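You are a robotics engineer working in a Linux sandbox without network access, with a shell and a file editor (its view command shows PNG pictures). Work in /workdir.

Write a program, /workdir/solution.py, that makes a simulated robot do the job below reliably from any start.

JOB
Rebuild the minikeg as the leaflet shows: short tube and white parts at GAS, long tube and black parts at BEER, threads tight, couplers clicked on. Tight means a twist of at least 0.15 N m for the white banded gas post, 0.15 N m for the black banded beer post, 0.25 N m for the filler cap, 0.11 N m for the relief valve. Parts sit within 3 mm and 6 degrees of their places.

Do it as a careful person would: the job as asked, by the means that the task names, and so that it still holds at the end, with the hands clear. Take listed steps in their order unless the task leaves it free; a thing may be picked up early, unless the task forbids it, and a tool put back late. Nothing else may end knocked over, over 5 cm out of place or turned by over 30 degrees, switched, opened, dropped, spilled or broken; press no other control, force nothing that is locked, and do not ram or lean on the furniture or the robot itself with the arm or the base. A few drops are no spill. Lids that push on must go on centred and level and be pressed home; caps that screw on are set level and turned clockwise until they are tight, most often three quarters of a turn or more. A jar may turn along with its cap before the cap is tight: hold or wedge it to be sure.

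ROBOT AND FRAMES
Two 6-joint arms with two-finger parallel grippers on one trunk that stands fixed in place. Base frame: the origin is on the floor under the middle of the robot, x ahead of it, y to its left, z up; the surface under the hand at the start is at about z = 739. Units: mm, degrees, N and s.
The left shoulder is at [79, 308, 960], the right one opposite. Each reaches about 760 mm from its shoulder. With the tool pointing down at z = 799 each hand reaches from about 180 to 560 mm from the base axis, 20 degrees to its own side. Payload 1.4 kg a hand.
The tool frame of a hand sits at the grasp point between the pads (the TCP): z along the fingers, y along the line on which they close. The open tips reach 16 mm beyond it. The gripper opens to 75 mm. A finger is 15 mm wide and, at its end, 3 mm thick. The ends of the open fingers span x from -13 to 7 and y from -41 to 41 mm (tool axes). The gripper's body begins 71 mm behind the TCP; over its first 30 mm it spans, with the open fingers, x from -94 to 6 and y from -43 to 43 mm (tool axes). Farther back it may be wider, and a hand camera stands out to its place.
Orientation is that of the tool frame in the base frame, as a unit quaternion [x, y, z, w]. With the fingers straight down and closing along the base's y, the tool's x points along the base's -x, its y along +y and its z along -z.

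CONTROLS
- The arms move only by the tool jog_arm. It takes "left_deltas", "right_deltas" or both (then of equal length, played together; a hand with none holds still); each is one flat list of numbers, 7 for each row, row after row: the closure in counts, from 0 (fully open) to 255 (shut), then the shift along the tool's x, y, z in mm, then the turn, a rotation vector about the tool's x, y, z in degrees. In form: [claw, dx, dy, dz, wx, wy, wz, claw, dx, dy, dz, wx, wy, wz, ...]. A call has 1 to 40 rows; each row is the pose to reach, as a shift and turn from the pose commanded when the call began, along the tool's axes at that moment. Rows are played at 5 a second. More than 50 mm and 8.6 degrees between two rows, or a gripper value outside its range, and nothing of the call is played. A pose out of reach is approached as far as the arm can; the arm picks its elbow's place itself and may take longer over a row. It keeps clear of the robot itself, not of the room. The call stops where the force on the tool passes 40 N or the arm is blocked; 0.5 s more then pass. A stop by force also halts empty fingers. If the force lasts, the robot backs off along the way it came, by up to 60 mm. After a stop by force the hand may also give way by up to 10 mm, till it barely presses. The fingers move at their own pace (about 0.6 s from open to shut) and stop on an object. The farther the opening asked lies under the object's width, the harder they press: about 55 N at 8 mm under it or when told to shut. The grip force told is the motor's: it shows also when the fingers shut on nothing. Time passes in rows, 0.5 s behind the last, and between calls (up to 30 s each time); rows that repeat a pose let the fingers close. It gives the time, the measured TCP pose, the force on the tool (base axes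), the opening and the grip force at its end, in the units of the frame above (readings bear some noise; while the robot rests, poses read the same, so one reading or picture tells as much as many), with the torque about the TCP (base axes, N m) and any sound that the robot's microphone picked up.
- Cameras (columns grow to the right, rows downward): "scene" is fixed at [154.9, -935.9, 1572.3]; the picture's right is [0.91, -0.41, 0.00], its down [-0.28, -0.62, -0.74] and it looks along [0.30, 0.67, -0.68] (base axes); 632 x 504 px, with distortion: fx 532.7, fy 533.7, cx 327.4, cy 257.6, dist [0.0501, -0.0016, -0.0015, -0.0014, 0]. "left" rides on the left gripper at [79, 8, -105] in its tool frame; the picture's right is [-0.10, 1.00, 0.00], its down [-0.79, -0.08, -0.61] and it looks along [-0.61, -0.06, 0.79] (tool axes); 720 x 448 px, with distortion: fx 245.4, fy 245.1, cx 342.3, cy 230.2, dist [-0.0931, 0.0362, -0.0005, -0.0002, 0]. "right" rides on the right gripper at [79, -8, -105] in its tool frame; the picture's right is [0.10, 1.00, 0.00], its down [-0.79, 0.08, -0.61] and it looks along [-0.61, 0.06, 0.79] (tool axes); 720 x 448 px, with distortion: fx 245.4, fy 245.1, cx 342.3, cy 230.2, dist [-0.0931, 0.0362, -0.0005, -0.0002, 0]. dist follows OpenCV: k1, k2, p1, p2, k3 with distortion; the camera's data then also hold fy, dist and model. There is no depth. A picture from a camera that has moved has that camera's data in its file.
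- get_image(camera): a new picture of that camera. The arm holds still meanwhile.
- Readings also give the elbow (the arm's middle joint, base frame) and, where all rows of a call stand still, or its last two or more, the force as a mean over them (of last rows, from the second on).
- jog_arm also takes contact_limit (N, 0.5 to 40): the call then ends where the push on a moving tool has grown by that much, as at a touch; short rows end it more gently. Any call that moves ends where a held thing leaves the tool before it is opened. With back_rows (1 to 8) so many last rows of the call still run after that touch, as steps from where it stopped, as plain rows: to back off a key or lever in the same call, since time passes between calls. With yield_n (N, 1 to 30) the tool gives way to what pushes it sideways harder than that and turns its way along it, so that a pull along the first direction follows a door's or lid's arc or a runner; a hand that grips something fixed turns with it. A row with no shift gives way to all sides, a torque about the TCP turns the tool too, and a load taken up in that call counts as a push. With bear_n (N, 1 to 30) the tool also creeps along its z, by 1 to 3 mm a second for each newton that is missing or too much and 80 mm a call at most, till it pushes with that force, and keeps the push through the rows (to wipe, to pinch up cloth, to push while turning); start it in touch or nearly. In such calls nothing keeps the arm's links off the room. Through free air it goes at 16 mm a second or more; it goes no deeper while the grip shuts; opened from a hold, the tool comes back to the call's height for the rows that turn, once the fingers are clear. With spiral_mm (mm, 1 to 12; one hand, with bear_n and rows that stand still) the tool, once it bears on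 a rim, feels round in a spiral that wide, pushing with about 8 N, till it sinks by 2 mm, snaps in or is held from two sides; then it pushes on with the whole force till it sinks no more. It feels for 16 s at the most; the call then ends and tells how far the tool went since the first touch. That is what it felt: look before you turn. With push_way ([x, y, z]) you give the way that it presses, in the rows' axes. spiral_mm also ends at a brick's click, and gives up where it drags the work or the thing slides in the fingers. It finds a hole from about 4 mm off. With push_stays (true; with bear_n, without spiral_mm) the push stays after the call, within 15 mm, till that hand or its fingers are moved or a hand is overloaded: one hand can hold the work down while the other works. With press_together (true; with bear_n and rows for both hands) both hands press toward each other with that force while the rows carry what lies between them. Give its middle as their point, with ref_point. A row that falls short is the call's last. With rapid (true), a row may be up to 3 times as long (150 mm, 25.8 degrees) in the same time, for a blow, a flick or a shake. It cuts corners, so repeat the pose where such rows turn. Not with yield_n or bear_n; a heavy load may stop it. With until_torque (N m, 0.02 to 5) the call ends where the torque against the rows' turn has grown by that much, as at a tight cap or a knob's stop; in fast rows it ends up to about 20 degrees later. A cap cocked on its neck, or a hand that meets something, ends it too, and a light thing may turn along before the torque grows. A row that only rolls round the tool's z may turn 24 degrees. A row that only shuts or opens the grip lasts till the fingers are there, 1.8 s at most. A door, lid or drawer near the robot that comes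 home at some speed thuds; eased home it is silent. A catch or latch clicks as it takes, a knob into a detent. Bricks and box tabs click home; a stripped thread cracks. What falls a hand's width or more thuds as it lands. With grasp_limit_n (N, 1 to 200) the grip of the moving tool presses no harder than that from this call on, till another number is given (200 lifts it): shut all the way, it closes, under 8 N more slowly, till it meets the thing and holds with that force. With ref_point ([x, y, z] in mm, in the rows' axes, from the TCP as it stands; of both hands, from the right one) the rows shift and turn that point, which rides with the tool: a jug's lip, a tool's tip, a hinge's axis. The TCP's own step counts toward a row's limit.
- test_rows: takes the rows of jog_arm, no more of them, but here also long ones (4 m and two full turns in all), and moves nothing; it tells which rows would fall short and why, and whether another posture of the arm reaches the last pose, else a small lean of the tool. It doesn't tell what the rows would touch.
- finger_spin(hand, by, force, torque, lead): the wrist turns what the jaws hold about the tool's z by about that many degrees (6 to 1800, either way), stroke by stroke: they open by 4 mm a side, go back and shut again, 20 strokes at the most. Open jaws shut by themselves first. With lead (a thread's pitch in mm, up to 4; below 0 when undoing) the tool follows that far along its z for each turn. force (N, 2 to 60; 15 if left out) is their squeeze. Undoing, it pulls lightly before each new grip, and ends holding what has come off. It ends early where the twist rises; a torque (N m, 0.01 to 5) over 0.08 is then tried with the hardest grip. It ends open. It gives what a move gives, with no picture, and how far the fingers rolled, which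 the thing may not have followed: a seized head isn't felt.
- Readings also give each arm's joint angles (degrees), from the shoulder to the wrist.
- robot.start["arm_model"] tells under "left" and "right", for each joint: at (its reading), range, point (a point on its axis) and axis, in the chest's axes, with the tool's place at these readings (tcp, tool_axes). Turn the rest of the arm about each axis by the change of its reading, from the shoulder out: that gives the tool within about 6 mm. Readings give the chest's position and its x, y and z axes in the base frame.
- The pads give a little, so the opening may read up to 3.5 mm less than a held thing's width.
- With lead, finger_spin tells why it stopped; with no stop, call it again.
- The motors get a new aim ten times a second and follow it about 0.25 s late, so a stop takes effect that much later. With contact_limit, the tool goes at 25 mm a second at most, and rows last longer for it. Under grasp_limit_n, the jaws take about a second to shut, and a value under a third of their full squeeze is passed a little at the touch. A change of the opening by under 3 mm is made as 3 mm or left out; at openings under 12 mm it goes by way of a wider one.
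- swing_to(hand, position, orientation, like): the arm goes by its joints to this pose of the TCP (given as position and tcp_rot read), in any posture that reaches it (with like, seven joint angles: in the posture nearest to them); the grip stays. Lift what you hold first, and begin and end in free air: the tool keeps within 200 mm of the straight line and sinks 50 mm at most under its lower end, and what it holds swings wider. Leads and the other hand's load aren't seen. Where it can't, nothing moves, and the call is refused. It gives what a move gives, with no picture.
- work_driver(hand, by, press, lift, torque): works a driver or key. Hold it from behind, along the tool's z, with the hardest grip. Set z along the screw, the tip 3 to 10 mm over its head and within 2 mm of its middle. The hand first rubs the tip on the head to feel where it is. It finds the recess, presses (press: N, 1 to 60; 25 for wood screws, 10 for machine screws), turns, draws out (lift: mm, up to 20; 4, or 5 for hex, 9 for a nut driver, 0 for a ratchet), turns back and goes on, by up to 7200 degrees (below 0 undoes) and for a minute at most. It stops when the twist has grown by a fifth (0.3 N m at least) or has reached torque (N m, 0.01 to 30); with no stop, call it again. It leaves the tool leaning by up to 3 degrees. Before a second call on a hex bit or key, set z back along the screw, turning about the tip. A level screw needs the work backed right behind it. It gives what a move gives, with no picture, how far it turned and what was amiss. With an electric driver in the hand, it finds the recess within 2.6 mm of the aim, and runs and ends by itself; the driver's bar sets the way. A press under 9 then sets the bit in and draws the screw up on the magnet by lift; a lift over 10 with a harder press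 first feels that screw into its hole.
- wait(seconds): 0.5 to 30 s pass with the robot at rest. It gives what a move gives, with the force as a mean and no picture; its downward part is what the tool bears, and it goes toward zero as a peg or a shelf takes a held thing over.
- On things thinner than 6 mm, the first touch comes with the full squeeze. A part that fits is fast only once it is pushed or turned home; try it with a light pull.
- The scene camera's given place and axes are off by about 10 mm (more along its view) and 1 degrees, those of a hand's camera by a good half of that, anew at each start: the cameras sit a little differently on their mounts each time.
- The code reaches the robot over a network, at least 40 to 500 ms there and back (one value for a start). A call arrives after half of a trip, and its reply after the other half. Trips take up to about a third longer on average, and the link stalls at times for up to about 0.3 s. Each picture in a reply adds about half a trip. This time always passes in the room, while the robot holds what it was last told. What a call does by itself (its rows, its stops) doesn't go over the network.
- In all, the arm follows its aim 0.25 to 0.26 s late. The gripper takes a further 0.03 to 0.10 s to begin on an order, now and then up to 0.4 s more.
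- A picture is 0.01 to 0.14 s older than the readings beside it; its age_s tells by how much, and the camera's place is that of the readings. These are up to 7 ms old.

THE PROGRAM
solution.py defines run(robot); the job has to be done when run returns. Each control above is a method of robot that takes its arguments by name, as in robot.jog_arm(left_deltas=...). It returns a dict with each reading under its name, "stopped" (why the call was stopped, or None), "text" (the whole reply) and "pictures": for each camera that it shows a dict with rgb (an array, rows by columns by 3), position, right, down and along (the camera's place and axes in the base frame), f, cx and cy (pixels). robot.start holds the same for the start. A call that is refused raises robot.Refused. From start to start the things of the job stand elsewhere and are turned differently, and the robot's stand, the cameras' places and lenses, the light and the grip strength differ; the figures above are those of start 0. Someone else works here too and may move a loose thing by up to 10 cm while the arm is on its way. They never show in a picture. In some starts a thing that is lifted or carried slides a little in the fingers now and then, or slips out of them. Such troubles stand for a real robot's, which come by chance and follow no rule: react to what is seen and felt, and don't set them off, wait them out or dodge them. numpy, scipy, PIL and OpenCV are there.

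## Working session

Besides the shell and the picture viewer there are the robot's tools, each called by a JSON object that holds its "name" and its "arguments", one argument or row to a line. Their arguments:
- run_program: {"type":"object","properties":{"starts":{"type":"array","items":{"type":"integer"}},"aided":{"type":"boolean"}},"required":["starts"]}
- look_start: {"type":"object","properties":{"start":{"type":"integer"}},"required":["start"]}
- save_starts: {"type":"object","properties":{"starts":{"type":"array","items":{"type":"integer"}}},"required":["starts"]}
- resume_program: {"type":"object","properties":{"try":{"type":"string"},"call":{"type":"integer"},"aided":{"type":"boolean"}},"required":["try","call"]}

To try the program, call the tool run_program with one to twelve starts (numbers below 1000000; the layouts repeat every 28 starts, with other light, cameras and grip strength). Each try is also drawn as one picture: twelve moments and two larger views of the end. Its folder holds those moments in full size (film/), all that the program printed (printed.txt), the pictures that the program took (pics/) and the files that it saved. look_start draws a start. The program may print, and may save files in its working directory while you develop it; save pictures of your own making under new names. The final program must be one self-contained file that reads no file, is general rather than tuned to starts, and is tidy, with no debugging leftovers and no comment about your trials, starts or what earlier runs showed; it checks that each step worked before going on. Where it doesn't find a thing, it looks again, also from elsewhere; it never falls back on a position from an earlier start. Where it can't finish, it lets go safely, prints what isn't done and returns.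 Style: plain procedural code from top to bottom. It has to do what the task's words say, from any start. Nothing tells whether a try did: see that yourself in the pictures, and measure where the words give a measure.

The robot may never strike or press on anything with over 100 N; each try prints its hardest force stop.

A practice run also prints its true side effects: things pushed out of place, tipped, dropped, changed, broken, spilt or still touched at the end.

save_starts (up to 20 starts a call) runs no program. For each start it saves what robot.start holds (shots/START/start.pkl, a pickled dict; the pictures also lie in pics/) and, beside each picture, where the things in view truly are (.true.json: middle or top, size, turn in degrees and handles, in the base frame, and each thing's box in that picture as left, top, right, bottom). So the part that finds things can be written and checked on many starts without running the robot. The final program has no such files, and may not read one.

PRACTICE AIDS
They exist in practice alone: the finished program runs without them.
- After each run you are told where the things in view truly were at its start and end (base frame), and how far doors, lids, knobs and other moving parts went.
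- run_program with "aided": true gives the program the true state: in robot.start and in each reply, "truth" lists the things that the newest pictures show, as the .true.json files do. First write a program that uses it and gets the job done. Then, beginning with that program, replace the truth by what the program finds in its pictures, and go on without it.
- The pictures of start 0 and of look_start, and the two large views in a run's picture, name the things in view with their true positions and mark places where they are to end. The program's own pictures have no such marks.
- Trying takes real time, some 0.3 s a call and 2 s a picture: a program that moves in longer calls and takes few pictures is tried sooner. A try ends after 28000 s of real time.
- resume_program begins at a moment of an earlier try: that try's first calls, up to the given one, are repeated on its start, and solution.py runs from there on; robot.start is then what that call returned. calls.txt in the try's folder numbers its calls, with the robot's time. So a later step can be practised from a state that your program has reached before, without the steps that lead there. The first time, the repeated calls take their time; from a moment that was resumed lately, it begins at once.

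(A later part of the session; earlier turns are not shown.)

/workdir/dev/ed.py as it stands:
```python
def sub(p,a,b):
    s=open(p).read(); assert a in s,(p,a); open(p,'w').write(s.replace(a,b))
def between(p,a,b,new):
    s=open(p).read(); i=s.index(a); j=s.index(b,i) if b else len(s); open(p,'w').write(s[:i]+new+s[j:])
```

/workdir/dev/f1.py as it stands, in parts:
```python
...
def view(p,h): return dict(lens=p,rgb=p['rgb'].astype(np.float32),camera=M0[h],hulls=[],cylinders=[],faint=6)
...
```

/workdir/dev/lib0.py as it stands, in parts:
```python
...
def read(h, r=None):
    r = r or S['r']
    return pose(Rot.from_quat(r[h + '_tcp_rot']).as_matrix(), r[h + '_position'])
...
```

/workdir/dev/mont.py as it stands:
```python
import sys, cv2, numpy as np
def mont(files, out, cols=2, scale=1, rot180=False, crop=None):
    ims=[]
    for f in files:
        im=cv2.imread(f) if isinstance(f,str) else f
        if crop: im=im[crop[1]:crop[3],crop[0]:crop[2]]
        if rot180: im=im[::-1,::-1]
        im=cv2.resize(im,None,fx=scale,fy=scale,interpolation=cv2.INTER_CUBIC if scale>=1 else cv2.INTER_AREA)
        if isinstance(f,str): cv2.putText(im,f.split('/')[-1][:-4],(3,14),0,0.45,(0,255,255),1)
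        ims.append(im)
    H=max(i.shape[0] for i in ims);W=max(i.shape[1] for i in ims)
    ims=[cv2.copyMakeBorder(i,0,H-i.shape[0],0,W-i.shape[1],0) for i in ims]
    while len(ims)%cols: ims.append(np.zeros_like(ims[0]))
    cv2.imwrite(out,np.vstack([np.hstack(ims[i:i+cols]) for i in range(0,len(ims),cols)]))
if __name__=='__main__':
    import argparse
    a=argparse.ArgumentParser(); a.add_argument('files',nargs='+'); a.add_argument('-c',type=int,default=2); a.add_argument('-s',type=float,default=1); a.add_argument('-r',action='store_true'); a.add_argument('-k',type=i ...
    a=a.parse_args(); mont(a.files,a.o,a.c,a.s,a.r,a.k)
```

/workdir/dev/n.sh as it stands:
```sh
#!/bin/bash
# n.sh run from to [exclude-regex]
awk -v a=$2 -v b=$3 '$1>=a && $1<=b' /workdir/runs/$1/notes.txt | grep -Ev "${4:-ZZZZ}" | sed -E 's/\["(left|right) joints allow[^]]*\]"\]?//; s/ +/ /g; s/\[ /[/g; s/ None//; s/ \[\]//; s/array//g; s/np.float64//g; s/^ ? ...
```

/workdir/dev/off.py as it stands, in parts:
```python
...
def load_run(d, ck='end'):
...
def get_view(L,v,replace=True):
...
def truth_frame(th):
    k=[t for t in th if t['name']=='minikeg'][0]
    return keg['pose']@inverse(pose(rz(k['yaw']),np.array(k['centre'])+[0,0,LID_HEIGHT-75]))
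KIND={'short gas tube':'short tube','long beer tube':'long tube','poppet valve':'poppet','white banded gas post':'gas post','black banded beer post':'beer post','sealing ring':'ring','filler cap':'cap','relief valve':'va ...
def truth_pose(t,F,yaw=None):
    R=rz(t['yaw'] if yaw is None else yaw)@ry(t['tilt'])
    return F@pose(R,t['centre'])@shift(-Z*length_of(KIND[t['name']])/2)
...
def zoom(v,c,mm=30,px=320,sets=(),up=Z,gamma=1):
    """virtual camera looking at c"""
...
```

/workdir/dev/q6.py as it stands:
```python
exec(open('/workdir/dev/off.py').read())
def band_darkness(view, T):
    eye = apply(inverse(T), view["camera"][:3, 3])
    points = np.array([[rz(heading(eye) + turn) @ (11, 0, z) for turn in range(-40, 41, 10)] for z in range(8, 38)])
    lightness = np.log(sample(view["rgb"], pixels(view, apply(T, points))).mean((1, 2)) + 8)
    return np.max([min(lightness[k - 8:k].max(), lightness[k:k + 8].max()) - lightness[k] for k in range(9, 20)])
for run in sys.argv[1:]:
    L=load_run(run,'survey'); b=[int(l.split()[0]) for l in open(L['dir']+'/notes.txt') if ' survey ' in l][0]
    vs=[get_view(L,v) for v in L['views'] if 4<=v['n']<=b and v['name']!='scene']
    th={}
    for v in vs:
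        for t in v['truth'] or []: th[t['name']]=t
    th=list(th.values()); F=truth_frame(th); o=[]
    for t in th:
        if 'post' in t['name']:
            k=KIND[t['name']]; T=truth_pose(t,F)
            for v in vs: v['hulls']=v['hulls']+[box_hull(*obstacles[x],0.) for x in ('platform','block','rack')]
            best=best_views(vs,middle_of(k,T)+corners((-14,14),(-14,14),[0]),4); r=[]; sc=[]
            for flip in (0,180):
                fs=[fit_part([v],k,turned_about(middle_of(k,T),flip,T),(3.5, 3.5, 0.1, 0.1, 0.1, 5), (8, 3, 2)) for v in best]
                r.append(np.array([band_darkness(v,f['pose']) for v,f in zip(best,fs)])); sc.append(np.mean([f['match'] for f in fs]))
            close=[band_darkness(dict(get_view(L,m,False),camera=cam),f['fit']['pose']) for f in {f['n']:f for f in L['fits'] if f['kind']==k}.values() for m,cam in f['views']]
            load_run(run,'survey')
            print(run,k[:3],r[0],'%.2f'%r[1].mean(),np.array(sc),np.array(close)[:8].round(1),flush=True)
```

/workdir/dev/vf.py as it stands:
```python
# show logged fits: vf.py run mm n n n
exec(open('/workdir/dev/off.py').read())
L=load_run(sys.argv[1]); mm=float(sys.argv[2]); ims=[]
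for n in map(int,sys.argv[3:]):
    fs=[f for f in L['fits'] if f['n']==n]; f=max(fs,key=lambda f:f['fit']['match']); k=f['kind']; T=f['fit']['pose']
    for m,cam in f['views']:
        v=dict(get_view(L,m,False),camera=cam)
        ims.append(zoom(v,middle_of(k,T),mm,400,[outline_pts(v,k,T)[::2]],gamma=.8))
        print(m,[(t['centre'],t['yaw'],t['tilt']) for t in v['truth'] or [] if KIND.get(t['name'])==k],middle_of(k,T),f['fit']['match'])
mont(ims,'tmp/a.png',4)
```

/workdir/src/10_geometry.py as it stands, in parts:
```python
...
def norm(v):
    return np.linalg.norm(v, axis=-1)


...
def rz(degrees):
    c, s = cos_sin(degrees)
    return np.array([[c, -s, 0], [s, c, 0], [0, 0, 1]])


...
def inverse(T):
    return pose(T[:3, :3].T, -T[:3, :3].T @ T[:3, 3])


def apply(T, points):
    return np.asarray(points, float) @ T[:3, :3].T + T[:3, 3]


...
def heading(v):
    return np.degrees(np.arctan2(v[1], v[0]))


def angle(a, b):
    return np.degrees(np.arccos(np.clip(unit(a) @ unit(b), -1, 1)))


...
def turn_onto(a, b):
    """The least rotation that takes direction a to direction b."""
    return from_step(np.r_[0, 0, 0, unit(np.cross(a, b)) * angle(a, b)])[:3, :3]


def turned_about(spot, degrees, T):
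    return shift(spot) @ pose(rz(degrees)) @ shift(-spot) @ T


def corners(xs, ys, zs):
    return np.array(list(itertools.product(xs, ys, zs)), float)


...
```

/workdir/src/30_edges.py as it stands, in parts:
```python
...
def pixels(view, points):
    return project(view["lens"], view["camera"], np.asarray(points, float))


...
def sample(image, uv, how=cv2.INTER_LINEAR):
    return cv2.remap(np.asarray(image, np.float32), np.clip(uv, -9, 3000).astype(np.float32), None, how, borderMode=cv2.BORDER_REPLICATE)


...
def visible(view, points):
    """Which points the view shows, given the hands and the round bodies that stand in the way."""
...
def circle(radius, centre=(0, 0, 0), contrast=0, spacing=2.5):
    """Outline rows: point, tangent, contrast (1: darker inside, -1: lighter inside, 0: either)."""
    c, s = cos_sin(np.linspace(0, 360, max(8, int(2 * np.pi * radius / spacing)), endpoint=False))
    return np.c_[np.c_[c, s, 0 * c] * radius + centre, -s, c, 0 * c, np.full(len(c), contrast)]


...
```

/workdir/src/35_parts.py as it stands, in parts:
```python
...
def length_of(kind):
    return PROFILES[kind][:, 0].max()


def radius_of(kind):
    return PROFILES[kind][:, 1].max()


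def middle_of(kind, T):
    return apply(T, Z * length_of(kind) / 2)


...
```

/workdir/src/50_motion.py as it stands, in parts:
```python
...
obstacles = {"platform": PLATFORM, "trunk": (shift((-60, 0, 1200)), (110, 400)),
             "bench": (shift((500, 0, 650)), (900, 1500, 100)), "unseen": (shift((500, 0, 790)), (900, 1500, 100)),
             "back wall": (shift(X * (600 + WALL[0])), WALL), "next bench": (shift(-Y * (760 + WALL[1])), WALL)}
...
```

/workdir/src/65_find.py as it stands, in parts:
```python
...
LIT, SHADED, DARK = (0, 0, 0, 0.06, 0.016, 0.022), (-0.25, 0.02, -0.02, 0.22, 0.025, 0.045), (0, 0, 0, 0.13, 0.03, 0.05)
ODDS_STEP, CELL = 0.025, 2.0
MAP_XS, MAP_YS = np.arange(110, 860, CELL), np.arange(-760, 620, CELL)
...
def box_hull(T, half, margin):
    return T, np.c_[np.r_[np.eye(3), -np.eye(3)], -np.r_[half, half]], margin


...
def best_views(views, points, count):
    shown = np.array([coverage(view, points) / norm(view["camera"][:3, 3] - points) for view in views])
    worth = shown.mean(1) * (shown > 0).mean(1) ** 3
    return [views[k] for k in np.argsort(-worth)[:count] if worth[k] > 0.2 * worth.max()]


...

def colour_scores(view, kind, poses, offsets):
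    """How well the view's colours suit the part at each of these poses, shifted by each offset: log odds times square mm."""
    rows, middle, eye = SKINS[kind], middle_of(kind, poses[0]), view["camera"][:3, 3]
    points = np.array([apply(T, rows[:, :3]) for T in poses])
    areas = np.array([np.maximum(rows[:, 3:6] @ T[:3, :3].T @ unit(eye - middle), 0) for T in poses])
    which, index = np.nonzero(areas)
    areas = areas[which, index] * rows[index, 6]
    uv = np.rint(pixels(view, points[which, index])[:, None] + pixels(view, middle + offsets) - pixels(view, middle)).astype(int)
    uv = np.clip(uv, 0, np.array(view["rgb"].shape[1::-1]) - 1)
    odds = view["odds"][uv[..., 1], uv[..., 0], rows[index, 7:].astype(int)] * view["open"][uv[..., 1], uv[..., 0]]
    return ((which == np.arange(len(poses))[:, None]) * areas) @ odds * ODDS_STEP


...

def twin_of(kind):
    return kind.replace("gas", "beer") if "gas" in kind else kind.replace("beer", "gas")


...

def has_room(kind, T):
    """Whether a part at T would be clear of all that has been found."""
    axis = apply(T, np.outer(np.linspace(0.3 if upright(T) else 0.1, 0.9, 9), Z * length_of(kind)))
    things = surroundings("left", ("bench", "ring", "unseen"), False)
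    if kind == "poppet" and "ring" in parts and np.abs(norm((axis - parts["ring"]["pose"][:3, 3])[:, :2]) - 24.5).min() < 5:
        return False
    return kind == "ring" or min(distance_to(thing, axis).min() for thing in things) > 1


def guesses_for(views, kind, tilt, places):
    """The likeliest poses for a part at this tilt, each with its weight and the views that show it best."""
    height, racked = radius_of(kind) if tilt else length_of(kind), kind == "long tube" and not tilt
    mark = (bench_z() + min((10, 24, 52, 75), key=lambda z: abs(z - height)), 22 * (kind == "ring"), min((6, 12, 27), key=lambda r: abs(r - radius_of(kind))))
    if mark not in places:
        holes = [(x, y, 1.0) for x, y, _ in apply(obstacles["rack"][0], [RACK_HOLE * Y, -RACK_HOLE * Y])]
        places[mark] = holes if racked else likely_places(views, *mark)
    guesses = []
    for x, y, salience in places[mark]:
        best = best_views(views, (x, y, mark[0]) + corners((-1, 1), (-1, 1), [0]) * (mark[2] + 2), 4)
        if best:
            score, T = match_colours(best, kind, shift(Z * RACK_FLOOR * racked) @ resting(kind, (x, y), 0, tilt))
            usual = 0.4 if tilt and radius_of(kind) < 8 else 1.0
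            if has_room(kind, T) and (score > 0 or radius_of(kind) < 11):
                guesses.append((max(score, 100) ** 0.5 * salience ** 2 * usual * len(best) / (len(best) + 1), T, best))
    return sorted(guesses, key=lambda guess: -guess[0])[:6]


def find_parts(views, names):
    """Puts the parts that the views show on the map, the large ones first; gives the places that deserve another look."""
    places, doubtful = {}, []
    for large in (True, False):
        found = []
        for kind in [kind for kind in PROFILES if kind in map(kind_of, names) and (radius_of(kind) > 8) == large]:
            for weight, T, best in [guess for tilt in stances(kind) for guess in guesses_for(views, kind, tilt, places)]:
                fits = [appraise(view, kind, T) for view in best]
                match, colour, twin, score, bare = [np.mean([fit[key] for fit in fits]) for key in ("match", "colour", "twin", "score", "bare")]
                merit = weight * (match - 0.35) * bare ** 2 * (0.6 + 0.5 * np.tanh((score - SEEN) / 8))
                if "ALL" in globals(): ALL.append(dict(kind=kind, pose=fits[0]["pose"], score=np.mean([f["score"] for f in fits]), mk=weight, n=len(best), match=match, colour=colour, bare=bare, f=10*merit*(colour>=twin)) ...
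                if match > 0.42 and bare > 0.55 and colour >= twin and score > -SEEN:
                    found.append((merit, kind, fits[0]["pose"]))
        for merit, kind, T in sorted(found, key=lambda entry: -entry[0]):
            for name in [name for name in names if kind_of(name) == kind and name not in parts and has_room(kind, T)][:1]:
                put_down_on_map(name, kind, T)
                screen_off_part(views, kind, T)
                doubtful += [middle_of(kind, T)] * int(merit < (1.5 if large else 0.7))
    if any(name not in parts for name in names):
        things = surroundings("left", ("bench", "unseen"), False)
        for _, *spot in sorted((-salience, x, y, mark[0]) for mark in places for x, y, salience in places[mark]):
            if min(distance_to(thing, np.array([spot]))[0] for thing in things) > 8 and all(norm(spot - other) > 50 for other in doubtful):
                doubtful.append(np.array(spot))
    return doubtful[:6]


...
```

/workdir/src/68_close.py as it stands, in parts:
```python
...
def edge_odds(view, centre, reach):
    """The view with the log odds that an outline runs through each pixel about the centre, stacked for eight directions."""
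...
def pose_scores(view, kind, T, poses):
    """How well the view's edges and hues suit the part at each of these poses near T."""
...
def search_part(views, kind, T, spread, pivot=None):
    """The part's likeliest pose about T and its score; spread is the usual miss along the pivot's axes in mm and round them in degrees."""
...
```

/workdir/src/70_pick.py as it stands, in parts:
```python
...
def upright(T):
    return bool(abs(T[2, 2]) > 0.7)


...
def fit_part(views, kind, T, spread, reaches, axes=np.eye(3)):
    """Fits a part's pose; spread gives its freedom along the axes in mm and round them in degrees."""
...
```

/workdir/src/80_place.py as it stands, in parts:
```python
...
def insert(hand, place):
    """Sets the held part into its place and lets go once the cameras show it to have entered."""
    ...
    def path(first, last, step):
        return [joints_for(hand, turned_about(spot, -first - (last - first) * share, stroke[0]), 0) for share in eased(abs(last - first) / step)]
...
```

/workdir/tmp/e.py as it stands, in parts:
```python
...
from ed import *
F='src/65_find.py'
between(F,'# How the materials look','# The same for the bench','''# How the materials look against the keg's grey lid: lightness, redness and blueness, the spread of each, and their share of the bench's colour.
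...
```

```bash
cd /workdir && python3 - <<'E'
import sys; sys.path.insert(0,'dev')
from ed import *
between('src/65_find.py','def twin_of(kind):','def has_room','''def band_darkness(view, T):
    """How much darker a post's band is than the steel on both sides of it."""
    facing = heading(apply(inverse(T), view["camera"][:3, 3]))
    points = apply(T, [[rz(facing + turn) @ (11, 0, z) for turn in range(-40, 41, 10)] for z in range(8, 38)])
    seen = visible(view, points.reshape(-1, 3)).reshape(points.shape[:2]).all(0)
    if seen.sum() < 5:
        return DARK_BAND
    lightness = np.log(sample(view["rgb"], pixels(view, points[:, seen])).mean((1, 2)) + 8)
    return max(min(lightness[k - 8:k].max(), lightness[k:k + 8].max()) - lightness[k] for k in range(9, 20))


def right_colour(view, kind, T):
    """Above zero if the part looks more like its kind than like its twin of the other colour."""
    if "post" in kind:
        return (band_darkness(view, T) - DARK_BAND) * (1 if "beer" in kind else -1)
    twin = kind.replace("gas", "beer") if "gas" in kind else kind.replace("beer", "gas")
    return (colour_scores(view, kind, [T]) - colour_scores(view, twin, [T])).item()


def appraise(view, kind, T):
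    """Fits the part to one view; adds whether its colour is right, the score of its edges, and the share of bare bench round it."""
    fit = fit_part([view], kind, T, (3.5, 3.5, 0.1, 0.1, 0.1, 5), (8, 3, 2))
    middle = middle_of(kind, fit["pose"])
    halo = circle(np.hypot(length_of(kind) / 2, radius_of(kind)) + 4)[:, :3] @ turn_onto(Z, view["camera"][:3, 3] - middle).T + middle
    score = pose_scores(edge_odds(view, middle, length_of(kind) / 2 + radius_of(kind) + 25), kind, fit["pose"], fit["pose"][None]).item()
    bare = 1 - sample(view["strange"] * view["open"], pixels(view, halo[None])).mean()
    return dict(fit, colour=right_colour(view, kind, fit["pose"]), score=score, bare=bare)


def both_ways(kind, T):
    """The pose, and the same end for end if the part lies and its ends look much alike."""
    alike = not upright(T) and ("post" in kind or "tube" in kind)
    return [T, turned_about(middle_of(kind, T), 180, T)] if alike else [T]


''')
sub('src/65_find.py','def colour_scores(view, kind, poses, offsets):','def colour_scores(view, kind, poses, offsets=np.zeros((1, 3))):')
sub('src/65_find.py','ODDS_STEP, CELL = 0.025, 2.0','DARK_BAND, ODDS_STEP, CELL = 0.25, 0.025, 2.0')
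sub('src/65_find.py','''    return sorted(guesses, key=lambda guess: -guess[0])[:6]
''','''    return [(weight, each, best) for weight, T, best in sorted(guesses, key=lambda guess: -guess[0])[:6] for each in both_ways(kind, T)]
''')
sub('src/65_find.py','''match, colour, twin, score, bare = [np.mean([fit[key] for fit in fits]) for key in ("match", "colour", "twin", "score", "bare")]''','''match, colour, score, bare = [np.mean([fit[key] for fit in fits]) for key in ("match", "colour", "score", "bare")]''')
sub('src/65_find.py','(colour>=twin)','(colour>=0)')
sub('src/65_find.py','colour >= twin and','colour >= 0 and')
E
grep -n twin_of src/*.py; python3 dev/d11.py 040_start24 4-68 | head -12
cat > dev/q7.py <<'E'
exec(open('/workdir/dev/off.py').read())
for run in sys.argv[1:]:
    L=load_run(run,'survey')
    picks=[int(l.split()[0]) for l in open(L['dir']+'/notes.txt') if 'pick fit' in l and 'post' in l]
    insp=[int(l.split()[0]) for l in open(L['dir']+'/notes.txt') if 'inspect' in l and 'post' in l]
    fs={}
    for f in L['fits']:
        if f['n'] not in fs or f['fit']['match']>fs[f['n']]['fit']['match']: fs[f['n']]=f
    o=[]
    for n in picks:
        f=fs[n]; m,cam=f['views'][0]; v=dict(get_view(L,m,False),camera=cam); T=f['fit']['pose']; k=f['kind']
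        s2=search_part([v],k,both_ways(k,f['start'])[-1],f['spread'],f['pivot'])[1]
        o.append('%s %.2f (%.0f/%.0f)'%(k[0],band_darkness(v,T),f['fit']['match'],s2))
    o.append('|')
    for n in insp:
        f=fs[n]; o.append(f['kind'][0]+' '+'/'.join('%.2f'%band_darkness(dict(get_view(L,m,False),camera=cam),f['fit']['pose']) for m,cam in f['views']))
    print(run[9:],*o,flush=True)
E
python3 dev/q7.py $(cd runs; ls -d 038_* 040_* | grep -v -e 038_start19 -e start23)
```

```text
{'left': [array([ 4.65, -0.05, -0.06], dtype=float32), array([ 4.42,  0.11, -0.39], dtype=float32)], 'right': [array([ 4.52,  0.01, -0.15], dtype=float32), array([ 4.28,  0.17, -0.51], dtype=float32)]}
short tube True [287. 199. 767.] sco=25.38 mk=9.51 mat=0.65 col=0.00 bar=1.00 f=30.92 |
poppet True [518.  35. 754.] sco=37.80 mk=5.37 mat=0.57 col=0.00 bar=1.00 f=13.21 | sco=0.02 mk=2.17 mat=0.41 col=0.00 bar=0.98 f=0.38 |
long tube True [507. 272. 812.] sco=29.36 mk=8.57 mat=0.63 col=0.00 bar=1.00 f=26.54 |
poppet True [387. 330. 754.] sco=32.09 mk=8.17 mat=0.55 col=0.00 bar=1.00 f=17.57 | sco=-2.96 mk=2.46 mat=0.33 col=0.00 bar=0.98 f=-0.08 |
ring True [ 410. -288.  745.] sco=225.04 mk=13.49 mat=0.74 col=0.00 bar=0.98 f=56.51 |
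gas post True [472. 422. 753.] sco=-14.33 mk=5.23 mat=0.35 col=0.05 bar=0.95 f=-0.02 | sco=-0.64 mk=14.25 mat=0.41 col=0.24 bar=0.99 f=2.63 |
gas coupler True [ 460. -150.  754.] sco=23.27 mk=13.84 mat=0.52 col=3704.12 bar=0.99 f=24.43 | sco=23.21 mk=12.60 mat=0.52 col=3699.90 bar=0.99 f=22.85 |
beer post True [618.  15. 753.] sco=9.10 mk=11.22 mat=0.52 col=0.58 bar=1.00 f=15.83 | sco=-8.26 mk=11.22 mat=0.41 col=0.45 bar=1.00 f=0.88 |
beer coupler True [ 514. -293.  754.] sco=28.52 mk=17.68 mat=0.56 col=3416.10 bar=1.00 f=39.84 |
cap True [ 280. -218.  755.] sco=57.65 mk=20.35 mat=0.58 col=0.00 bar=0.99 f=49.49 |
valve True [223. 308. 751.] sco=144.48 mk=14.94 mat=0.51 col=0.00 bar=1.00 f=25.73 |
15 g 0.37 (64/14) g 0.36 (60/20) b 0.43 (49/-0) b 0.24 (46/9) b 0.70 (53/16) b 0.72 (62/6) | g 0.17/0.00 g 0.36 b 0.50/1.09 b 1.01
16 g 0.31 (75/16) g 0.33 (65/10) b 0.30 (53/16) b 0.45 (55/8) | g 0.30/0.00 g 0.48 b 1.23/0.00 b 1.09
17 g 0.34 (62/20) g 0.36 (75/13) b 1.02 (67/19) b 1.01 (72/11) | g 0.00/0.49 g 0.39 b 1.09/0.48 b 0.25/0.97
18 g 0.00 (56/17) g 0.00 (48/3) b 1.05 (53/12) b 1.08 (50/-7) b 0.82 (74/23) b 0.61 (74/-2) | g 0.29/-0.01 g 0.38 b 1.10/0.00 b 1.05
20 g 0.40 (45/5) g 0.30 (65/-7) b 0.55 (65/10) b 0.66 (70/12) | g 0.14/0.34 g 0.44 b 1.04/0.33 b 0.85
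21 g 0.41 (65/16) g 0.52 (68/11) b 0.94 (57/-3) b 1.00 (54/-5) b 0.54 (82/19) b 0.65 (79/4) | g 0.01/0.45 g 0.25/0.44 b 1.14/0.54 b 0.25/1.18
22 g 0.56 (62/8) g 0.47 (70/-9) b 0.55 (69/9) b 0.82 (69/10) | g 0.00/0.43 g 0.41 b 1.28/0.00 b 1.06
19 g 0.61 (78/25) g 0.59 (75/13) b 0.99 (45/-15) b 1.04 (41/-11) b 0.42 (65/13) b 0.26 (62/8) | g 0.19/0.02 g 0.37 b 0.00/1.24 b 1.03
24 g 1.04 (33/2) g 1.01 (44/-2) g 0.85 (70/23) g 0.82 (55/9) | g 1.20/0.48
25 g 0.39 (68/9) g 0.31 (60/11) b 0.43 (64/19) b 0.41 (51/16) | g 0.54/0.00 g 0.33 b 1.15/0.00 b 0.92
26 g 0.47 (62/16) g 0.54 (66/14) g 0.48 (59/17) g 0.55 (64/8) b 0.96 (64/-6) b 0.97 (69/-18) b 0.74 (67/24) b 0.65 (60/5) | g 0.00/0.32 g 0.37 b 1.10/0.84 b 0.87
27 g 0.02 (-23/-7) g 0.25 (73/22) g 0.43 (76/8) b 0.08 (34/10) b 0.01 (28/-18) b 0.46 (72/17) b 0.40 (67/3) | g 0.23/0.10 g 0.37 b 0.35/1.20 b 0.90
5 g 0.02 (39/5) g 0.01 (34/1) g 0.57 (64/8) g 0.57 (62/6) g 0.63 (63/3) g 0.49 (63/7) b 0.94 (58/8) b 0.95 (67/-6) | g 0.00/0.18 g 0.25/0.53 b 0.87/1.08 b 1.17
8 g 0.03 (31/-1) g 0.01 (52/-3) g 0.37 (57/15) g 0.34 (65/-2) b 0.98 (41/-9) b 0.91 (60/-9) b 0.76 (73/14) b 0.49 (72/9) | g 0.24/0.37 g 0.42 b 0.59/1.19 b 0.92
```

```bash
cd /workdir && cat > dev/q8.py <<'E'
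exec(open('/workdir/dev/off.py').read())
ims=[]
for run in sys.argv[1:]:
    L=load_run(run,'survey')
    picks=[int(l.split()[0]) for l in open(L['dir']+'/notes.txt') if 'pick fit' in l and 'post' in l]
    fs={}
    for f in L['fits']:
        if f['n'] not in fs or f['fit']['match']>fs[f['n']]['fit']['match']: fs[f['n']]=f
    for n in picks[::-2]:
        f=fs[n]; m,cam=f['views'][0]; v=dict(get_view(L,m,False),camera=cam); T=f['fit']['pose']; k=f['kind']
        ims.append(zoom(dict(v,n='%s %.2f'%(k,band_darkness(v,T))),middle_of(k,T),30,200))
mont(ims,'tmp/a.png',6)
E
python3 dev/q8.py 040_start27 040_start19 040_start5 038_start15 038_start16
```

```text
(no output)
```

View /workdir/tmp/a.png

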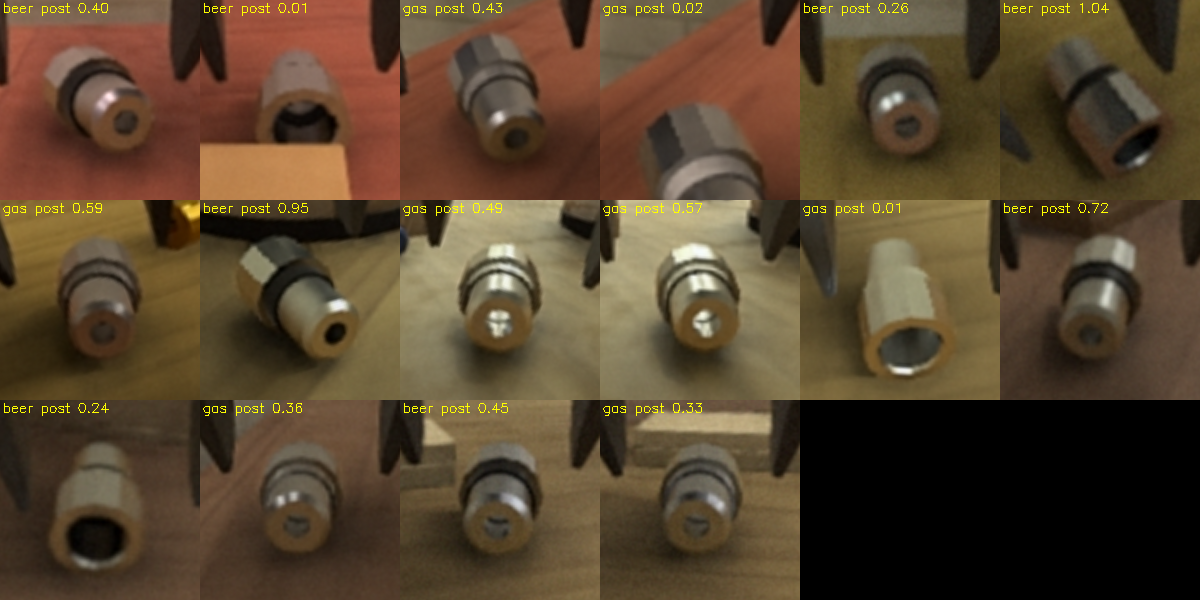

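```bash
cd /workdir && cat > dev/q9.py <<'E'
exec(open('/workdir/dev/off.py').read())
D=[]
for run in sys.argv[1:]:
    L=load_run(run,'survey'); b=[int(l.split()[0]) for l in open(L['dir']+'/notes.txt') if 'CHECKPOINT survey' in l][0]
    vs=[get_view(L,v) for v in L['views'] if 4<=v['n']<=b and v['name']!='scene']
    th={}
    for v in vs:
        for t in v['truth'] or []: th[t['name']]=t
    th=list(th.values()); F=truth_frame(th)
    for v in vs: v['hulls']=v['hulls']+[box_hull(*obstacles[x],0.) for x in ('platform','block','rack')]
    for t in th:
        if 'post' in t['name']:
            k=KIND[t['name']]; T=truth_pose(t,F)
            for v in best_views(vs,middle_of(k,T)+corners((-14,14),(-14,14),[0]),10):
                f=fit_part([v],k,T,(3.5, 3.5, 0.1, 0.1, 0.1, 5), (8, 3, 2)); e=v['camera'][:3,3]-T[:3,3]
                D.append(('beer' in k,angle(e,T[:3,2]),norm(e),band_darkness(v,f['pose'])))
D=np.array(D)
for a in range(20,160,15):
    m=(D[:,1]>=a)&(D[:,1]<a+15); print(a,*['%d %s'%(len(x),np.percentile(x,[0,10,50,90,100])) for b in (0,1) for x in [D[m&(D[:,0]==b),3]] if len(x)])
m=D[:,2]<260; print(D[m&(D[:,0]==0)][:,[1,3]].T)
E
python3 dev/q9.py $(cd runs; ls -d 037_* 038_* 040_* | grep -v -e 038_start19 -e start23)
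```

```text
20 1 [0.03 0.03 0.03 0.03 0.03]
35 15 [0.   0.   0.   0.14 0.2 ] 7 [0.79 0.82 0.88 1.09 1.1 ]
50 23 [0.   0.   0.06 0.2  0.3 ] 12 [0.25 0.86 1.   1.11 1.35]
65 26 [0.01 0.01 0.05 0.09 0.11] 25 [0.23 0.96 1.06 1.16 1.28]
80 31 [0.   0.01 0.04 0.09 0.15] 22 [0.25 0.91 1.03 1.24 1.35]
95 21 [0.   0.01 0.04 0.09 0.25] 29 [0.25 0.88 0.98 1.19 1.34]
110 14 [0.   0.   0.02 0.05 0.08] 24 [0.44 0.59 0.82 1.02 1.08]
125 4 [0.   0.   0.01 0.03 0.03] 14 [0.23 0.32 0.53 0.69 1.01]
140 2 [0.17 0.21 0.38 0.55 0.59]
155
[]
```

```bash
cd /workdir && sed -i 's/DARK_BAND, ODDS_STEP, CELL = 0.25/DARK_BAND, ODDS_STEP, CELL = 0.27/' src/65_find.py; W=150 dev/n.sh 040_start19 0 1020 'anchor|TRUTH|turned|test|box|versus|at grasp|press|inspect|CHECKPOINT in|stroke' | grep -Ev '^[0-9]+ (lower|held fit|pick miss)' | head -90
```

```text
65 platform 0.28 1068 [5.04 0. 2.06 0. 0. -0.17]
65 room -3.50 105.00 525.00
65 survey 28 [[186. 196. 746.]]
66 survey 28 [[186. 196. 746.]]
66 CHECKPOINT survey
66 MAP ring 3 cap 2 beer co 4 beer po 1 valve 4 gas cou 4 gas pos 3 short t 5 gas pop 9 long tu 2 beer po 2
66 PLAN short tube ('right', ([15, 0]), (5.3)) ('right', ([15, 0]), (5.3))
69 pick fit short tube 32.38 [5.99 -2.29 -0.16 0.03 -0.03 -0. ]
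72 pick fit short tube 36.67 [-1.11 1.2 -0.05 -0.09 0.2 -0. ]
96 CHECKPOINT short tube
96 PLAN long tube ('left', ([30, 0]), (5.9)) ('left', ([30, 0]), (5.9))
100 pick fit long tube 40.84 [0.15 4.1 -0.1 0.23 0.26 -0. ]
103 pick fit long tube 48.14 [0.01 0.19 -0.52 0.2 -0.04 -0. ]
143 RELOCATE [-0.88 0.58 -0.84 0.19 0.12 0.16]
143 CHECKPOINT long tube
143 PLAN gas poppet ('left', ([15, 0]), (5.3)) ('left', ([15, 0]), (5.3))
147 pick fit gas poppet 41.60 [0.44 0.91 -0.06 -0.14 0.16 -0. ]
150 pick fit gas poppet 44.28 [0.96 -0.32 -0.06 0.09 0. -0. ]
170 CHECKPOINT gas poppet
170 PLAN beer poppet ('left', ([-15, 0]), (6.8)) ('left', ([-15, 0]), (6.8))
174 pick fit beer poppet 0.00 [-0. -0. 0. 0. 0. 0.]
174 TROUBLE the beer poppet isn't where it was
193 LID beer poppet 6 -27.29
227 survey 16 [[389. -88. 745.]]
227 survey 16 [[389. -88. 745.]]
227 PLAN beer poppet ('left', ([-15, 0]), (6.7)) ('left', ([-15, 0]), (6.7))
231 pick fit beer poppet 59.78 [3.03 0.72 -0.03 0.01 -0.1 0. ]
234 pick fit beer poppet 0.00 [-0. 0. 0. -0. -0. -0.]
234 TROUBLE the beer poppet isn't where it was
252 LID beer poppet 6 -30.74
286 survey 16 [[433. -171. 743.]]
286 survey 16 [[433. -171. 743.]]
286 PLAN beer poppet ('left', ([-15, 0]), (6.7)) ('left', ([-15, 0]), (6.7))
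290 pick fit beer poppet 66.60 [0.33 2.5 -0.15 -0.01 -0.1 0. ]
293 pick fit beer poppet 15.96 [0.11 -0.03 0.08 0.07 0.01 0. ]
318 CHECKPOINT beer poppet
318 PLAN gas post ('right', ([-55, 0]), (7.9)) ('right', ([-55, 0]), (7.9))
322 pick fit gas post 78.27 [9.06 6.51 -1.66 -0. 0.78 -2.87]
325 pick fit gas post 74.75 [-1.42 0.42 -0.33 -0. -1.12 -0.4 ]
393 CHECKPOINT gas post
393 PLAN beer post (None, np.int64(0), inf) ('left', ([90., -3., 2., 0., 0., -1.]), (6.3))
397 pick fit beer post 45.47 [1.75 -0.08 -3.34 0. -2.4 1.27]
400 pick fit beer post 41.16 [1. -1.81 -3.02 -0. -0.07 0.18]
414 PLAN beer post ('left', ([-48, 0]), (6.3)) ('left', ([-48, 0]), (6.3))
417 pick fit beer post 65.34 [-1.65 1.13 -0.86 0. 1.37 0.9 ]
420 pick fit beer post 61.82 [0.1 0.93 -0.83 0. -0.01 -0.41]
501 CHECKPOINT beer post
501 PLAN ring ('right', ([0, 0]), (7.0)) ('right', ([0, 0]), (7.0))
504 pick fit ring -19.41 [6.67 -20.48 -0.02 0.12 0.01 0. ]
504 TROUBLE the ring isn't where it was
522 LID ring 6 -44.40
556 survey 16 []
556 PLAN ring ('right', ([0, 0]), (7.1)) ('right', ([0, 0]), (7.1))
559 pick fit ring 196.10 [0.82 0.36 0.4 -1.31 -0.67 0. ]
562 pick fit ring 184.11 [0.32 0.18 0.02 0.02 0.53 0. ]
569 TROUBLE the left arm finds no place to look from
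578 PLAN ring ('right', ([0, 0]), (7.8)) ('right', ([0, 0]), (7.8))
581 pick fit ring 193.86 [4.3 -1.06 0.81 -0.42 -0.66 -0. ]
584 pick fit ring 176.57 [-0.33 1. 0.55 0.06 0.24 0. ]
625 RELOCATE [3.05 -0.18 -0.6 0.1 0.22 0.16]
625 CHECKPOINT ring
625 PLAN cap ('right', ([-15, 0]), (5.1)) ('right', ([-15, 0]), (5.1))
628 pick fit cap 65.05 [-3.43 1.75 -0.23 -0.31 -0.37 -0. ]
631 pick fit cap 70.41 [-0.65 0.6 0.02 -0.26 0.37 -0. ]
705 CHECKPOINT cap
705 PLAN valve ('right', ([-48, 0]), (7.4)) ('right', ([-48, 0]), (7.4))
708 pick fit valve 161.44 [-1.34 -0.94 0.01 -0. -0.55 -0.13]
711 pick fit valve 156.17 [-0.52 -0.41 -0.18 -0. -0.28 -0.53]
737 felt tip [1.78 1.22 37.69] axis [-0.24 -0.95] F [4.2, -0.1, 3.9] w 19.40
758 felt tip [0.1 0.97 36.35] axis [0.01 -0.62] F [3.4, -0.7, 3.4] w 19.60
780 felt tip [-0.49 2.17 37.86] axis [-0.06 -0.8 ] F [3.3, -1.4, 5.5] w 19.60
803 felt tip [1.62 1.09 38.42] axis [-0.16 -1.01] F [4.9, -1.3, 4.6] w 19.60
806 TROUBLE the valve doesn't go into its place
839 RELOCATE [-0.34 1.09 -0.17 -0.17 0.04 -1.08]
839 PLAN valve ('right', ([-42, 0]), (6.3)) ('right', ([-42, 0]), (6.3))
842 pick fit valve 139.27 [0.19 -2.52 -0.36 0. 0.32 0.26]
845 pick fit valve 141.73 [-1.08 1.85 -0.22 -0. -0.12 0.97]
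916 CHECKPOINT valve
916 PLAN gas coupler ('right', ([-55, 0]), (6.7)) ('right', ([-55, 0]), (6.7))
919 pick fit gas coupler 65.53 [13.57 -10.06 4.63 -0. 0.82 -1.8 ]
922 pick fit gas coupler 54.74 [2.88 0.19 2.06 -0. 0.29 0.19]
922 TROUBLE the part doesn't lie as it seemed to
928 PLAN gas coupler ('right', ([-62, 0]), (6.7)) ('right', ([-62, 0]), (6.7))
931 pick fit gas coupler 65.07 [2.57 0.44 0.86 0. 0.35 -0.09]
934 pick fit gas coupler 61.38 [1.38 -0.02 0.83 0. -0.09 0.1 ]
970 CHECKPOINT gas coupler
970 PLAN beer coupler ('right', ([-48, 0]), (6.0)) ('right', ([-48, 0]), (6.0))
973 pick fit beer coupler 55.72 [1.33 2.42 3.43 0. -0.23 -0.4 ]
976 pick fit beer coupler 51.74 [2.79 -0.12 0.87 -0. 0.2 0.1 ]
1012 CHECKPOINT beer coupler
```

```bash
cd /workdir && for s in 26 5; do echo "== $s"; grep -v anchor runs/040_start$s/notes.txt | grep -B7 -A7 TROUBLE | sed -E 's/ +/ /g; s/array|np.float64//g' | cut -c1-150; done
```

```text
== 26
 197 380.7 inspect poppet 79/9.4 79/9.4
 197 380.7 versus poppet end [ 48.58 -27.07 9.36] tilt 0/0 err [-0.22 -0.72 -0.14]
 197 380.7 CHECKPOINT in beer poppet
 197 380.7 CHECKPOINT beer poppet
 197 380.7 PLAN gas post ('left', ([-55, 12]), (7.5)) ('left', ([-55, 12]), (7.5))
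 201 388.6 pick fit gas post 62.37 [-6.63 -4.79 0.32 -0. 0.28 -0.55]
 204 392.8 pick fit gas post 65.96 [ 0.09 -2.88 2.42 0. 0.38 0.15]
 204 392.8 TROUBLE out of reach for the left arm
 210 402.0 PLAN gas post ('left', ([-55, 0]), (7.9)) ('left', ([-55, 0]), (7.9))
 213 406.4 pick fit gas post 59.19 [ 4.82 6.27 -2.86 0. 0.19 0.13]
 216 410.9 pick fit gas post 64.35 [-1.05 -0.18 -0.37 -0. -0.72 0.46]
 218 414.7 pick miss 0.56
 219 415.7 at grasp [ 0.31 0.05 -0.2 -0.33 0.45 0.2 ] width 23.60
 226 430.0 held fit 114.23 [ 0.14 0.02 -0.74 -0.04 0.14 0.25]
 226 430.0 versus gas post end [-49.71 -27.66 51.12] tilt 1/1 err [-0.77 0.11 -0.38]
== 5
 204 364.6 pick miss 0.47
 205 365.6 at grasp [-0.78 -0.91 -0.41 -0.15 -0.5 -0.01] width 24.40
 211 377.6 PLAN gas post ('left', ([-48, 0]), (7.3)) ('left', ([-48, 0]), (7.3))
 214 382.7 pick fit gas post 63.90 [-1.57 -3.87 -1.35 0. -0.2 -0.24]
 217 385.9 pick fit gas post 61.74 [-0.8 0.13 -0.66 0. -0.01 -0.12]
 220 391.3 pick miss 0.82
 221 392.3 at grasp [-1.38 0.22 -1.55 0.12 -0.03 0.05] width 24.40
 222 394.9 TROUBLE the gas post slipped out
 240 419.3 LID gas post 6 -76.99
 274 486.2 box [150. 210. 1.] 0.69
 274 486.2 box [25. 70. 9.] 0.64
 274 486.2 box [30. 60. 18.] 0.62
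 274 486.2 survey 16 [] []
 274 486.2 PLAN gas post ('left', ([-48, 0]), (7.6)) ('left', ([-48, 0]), (7.6))
 278 513.3 pick fit gas post 62.70 [-0.27 -0.41 -1.2 0. 0.14 -0.82]
--
 741 1378.3 versus gas coupler end [-48.36 -27.56 27.1 ] tilt 0/0 err [0.88 0.38 1.6 ]
 741 1378.3 CHECKPOINT gas coupler
 741 1378.3 PLAN beer coupler (None, np.int64(0), inf) ('right', ([121., -3., 0., 0., -0., -2.]), (8.4))
 744 1384.8 pick fit beer coupler 53.88 [ 0.09 -1.55 0.4 0. -0.23 -2.12]
 747 1388.0 pick fit beer coupler 53.72 [-0.04 0.47 0.77 0. -0.3 -0.37]
 750 1392.9 pick miss 0.42
 751 1393.9 at grasp [-0.31 0.14 -0.59 -0.3 -0.32 -0.07] width 26.10
 753 1398.9 TROUBLE stopped on the way: stopped in row 7 (right hand): the held thing left the tool; the commanded pose is now the measured one
 771 1425.9 LID beer coupler 6 -110.40
 805 1496.2 box [150. 210. 1.] 0.68
 805 1496.2 box [25. 70. 9.] 0.55
 805 1496.2 box [30. 60. 18.] 0.66
 805 1496.2 survey 16 [] []
 805 1496.2 PLAN beer coupler ('right', ([-48, 12]), (8.2)) ('right', ([-48, 12]), (8.2))
 808 1512.4 pick fit beer coupler 74.37 [ 1.64 2.31 1.31 0. 0.2 -0.17]
```

```bash
cd /workdir && W=170 dev/n.sh 040_start19 695 762 'box|test' | head -70; python3 dev/vf.py 040_start19 50 174 231 234 293
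```

```text
696 TRUTH filler cap [0.67 35.73 8. ] tilt 0 yaw 22.00
700 turned 1088.26 53.00 [2.3, 0.3, -0.5] [0.14, -0.15, 0.65] True
702 TRUTH filler cap [0.67 35.73 8. ] tilt 0 yaw 21.00
704 anchor left 0.00 0 [0. 0. 0. 0. 0. 0.]
705 anchor right 0.59 478 [-2.69 1.12 0.39 0.47 0.21 -1.45]
705 inspect cap 84/8.0 82/7.8
705 versus cap end [0.32 36.45 7.99] tilt 1/0 err [-0.44 0.47 -0.01]
705 CHECKPOINT cap
705 PLAN valve ('right', ([-48, 0]), (7.4)) ('right', ([-48, 0]), (7.4))
708 pick fit valve 161.44 [-1.34 -0.94 0.01 -0. -0.55 -0.13]
711 pick fit valve 156.17 [-0.52 -0.41 -0.18 -0. -0.28 -0.53]
713 pick miss 0.98
714 at grasp [-0.09 -0.55 -0.61 0.48 0.01 -0.13] width 19.60
720 anchor left 0.60 539 [2.7 0.87 -1.07 0.15 0.2 -0.99]
721 anchor right 0.60 329 [-3.58 0.77 0.33 0.02 -0.15 -1.16]
721 held fit 301.60 [1.08 -0.25 -1.88 0.2 0.35 -0.01]
721 versus valve end [3.29 33.92 50.31] tilt 0/2 err [0.14 0.16 0.31]
723 anchor left 0.60 518 [2.71 0.75 -1.19 0.14 0.14 -0.96]
724 anchor right 0.60 313 [-3.46 0.92 0.93 -0.29 -0.09 -0.83]
724 held fit 328.03 [0.05 0.06 -0.04 -0.02 0. -0.02]
724 versus valve end [0.13 34.85 38.74] tilt 0/2 err [-0.2 0.05 -0.26]
733 lower 29 tip [0.19 0.75 36.11] axis [0.4 -1.16] F [-2.2, -1.0, 7.0] w 19.60
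734 anchor left 0.60 492 [2.81 0.75 -1.32 0.16 0.15 -0.95]
735 anchor right 0.60 307 [-3.91 1.09 -0.57 -0.09 -0.07 -0.99]
735 held fit 330.09 [-0.13 -0.03 0.1 0.02 0.17 -0.1 ]
735 versus valve end [0.48 36.76 37.36] tilt 1/1 err [-0.4 -0.24 -0.64]
737 felt tip [1.78 1.22 37.69] axis [-0.24 -0.95] F [4.2, -0.1, 3.9] w 19.40
738 anchor left 0.59 489 [2.76 0.83 -1.14 0.06 0.12 -0.94]
739 anchor right 0.61 311 [-3.84 1.42 0.51 -0.05 -0.09 -1.06]
739 held fit 333.97 [0.07 -0.1 0.01 0.08 0.16 0.16]
739 versus valve end [1.51 37. 36.58] tilt 1/1 err [-0.11 1.32 -0.43]
746 anchor left 0.61 483 [1.99 0.91 0.64 -0.03 0.33 -0.92]
747 anchor right 0.62 292 [-3.71 1.01 0.96 -0.31 -0.08 -0.72]
747 held fit 302.76 [-0.12 0.09 0.09 -0.18 -0.1 -0.18]
747 versus valve end [0.11 35.83 46.35] tilt 0/2 err [-0.3 0.94 -0.65]
749 anchor left 0.60 462 [1.86 0.74 0.51 0.02 0.35 -0.87]
750 anchor right 0.61 297 [-3.64 1.29 0.91 -0.07 -0.07 -0.88]
750 held fit 322.07 [-0.11 0.09 0.24 -0.04 0.26 -0.19]
750 versus valve end [-0.04 36.33 37.85] tilt 0/2 err [0.59 1.18 -0.15]
754 lower 29 tip [0.04 -0.16 34. ] axis [-0.13 -0.1 ] F [0.7, -0.5, 5.0] w 19.60
755 anchor left 0.61 457 [1.94 0.76 0.52 -0.02 0.3 -0.85]
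756 anchor right 0.57 293 [-3.13 0.86 -0.03 -0.13 0.54 0.08]
756 held fit 335.71 [-0.06 0.13 0.11 -0.08 -0.12 0.05]
756 versus valve end [-0.11 36.29 34.85] tilt 1/2 err [-0.06 0.22 -0.16]
758 felt tip [0.1 0.97 36.35] axis [0.01 -0.62] F [3.4, -0.7, 3.4] w 19.60
759 anchor left 0.60 458 [1.94 0.72 0.47 -0.03 0.36 -0.83]
760 anchor right 0.62 302 [-4.33 1.4 0.4 -0.13 -0.1 -0.93]
760 held fit 328.28 [0.18 -0.21 -0.29 0.15 0. 0.11]
760 versus valve end [0.85 36.26 36.29] tilt 1/1 err [0.41 0.38 -0.71]
174 [([192.0, 203.0, 745.0], -144.0, 0), ([210.0, -145.0, 884.0], 177.0, 0)] [186.02 195.64 745.63] 0.0
231 [([192.0, 203.0, 745.0], -144.0, 0), ([210.0, -145.0, 884.0], 177.0, 0)] [192.83 199.47 745.6 ] 59.78457819795852
234 [([192.0, 203.0, 745.0], -144.0, 0), ([210.0, -145.0, 884.0], 177.0, 0)] [192.83 199.47 745.62] 0.0
293 [([192.0, 203.0, 745.0], -144.0, 0), ([210.0, -145.0, 884.0], 177.0, 0)] [192.71 199.13 745.68] 15.964547414540457
```

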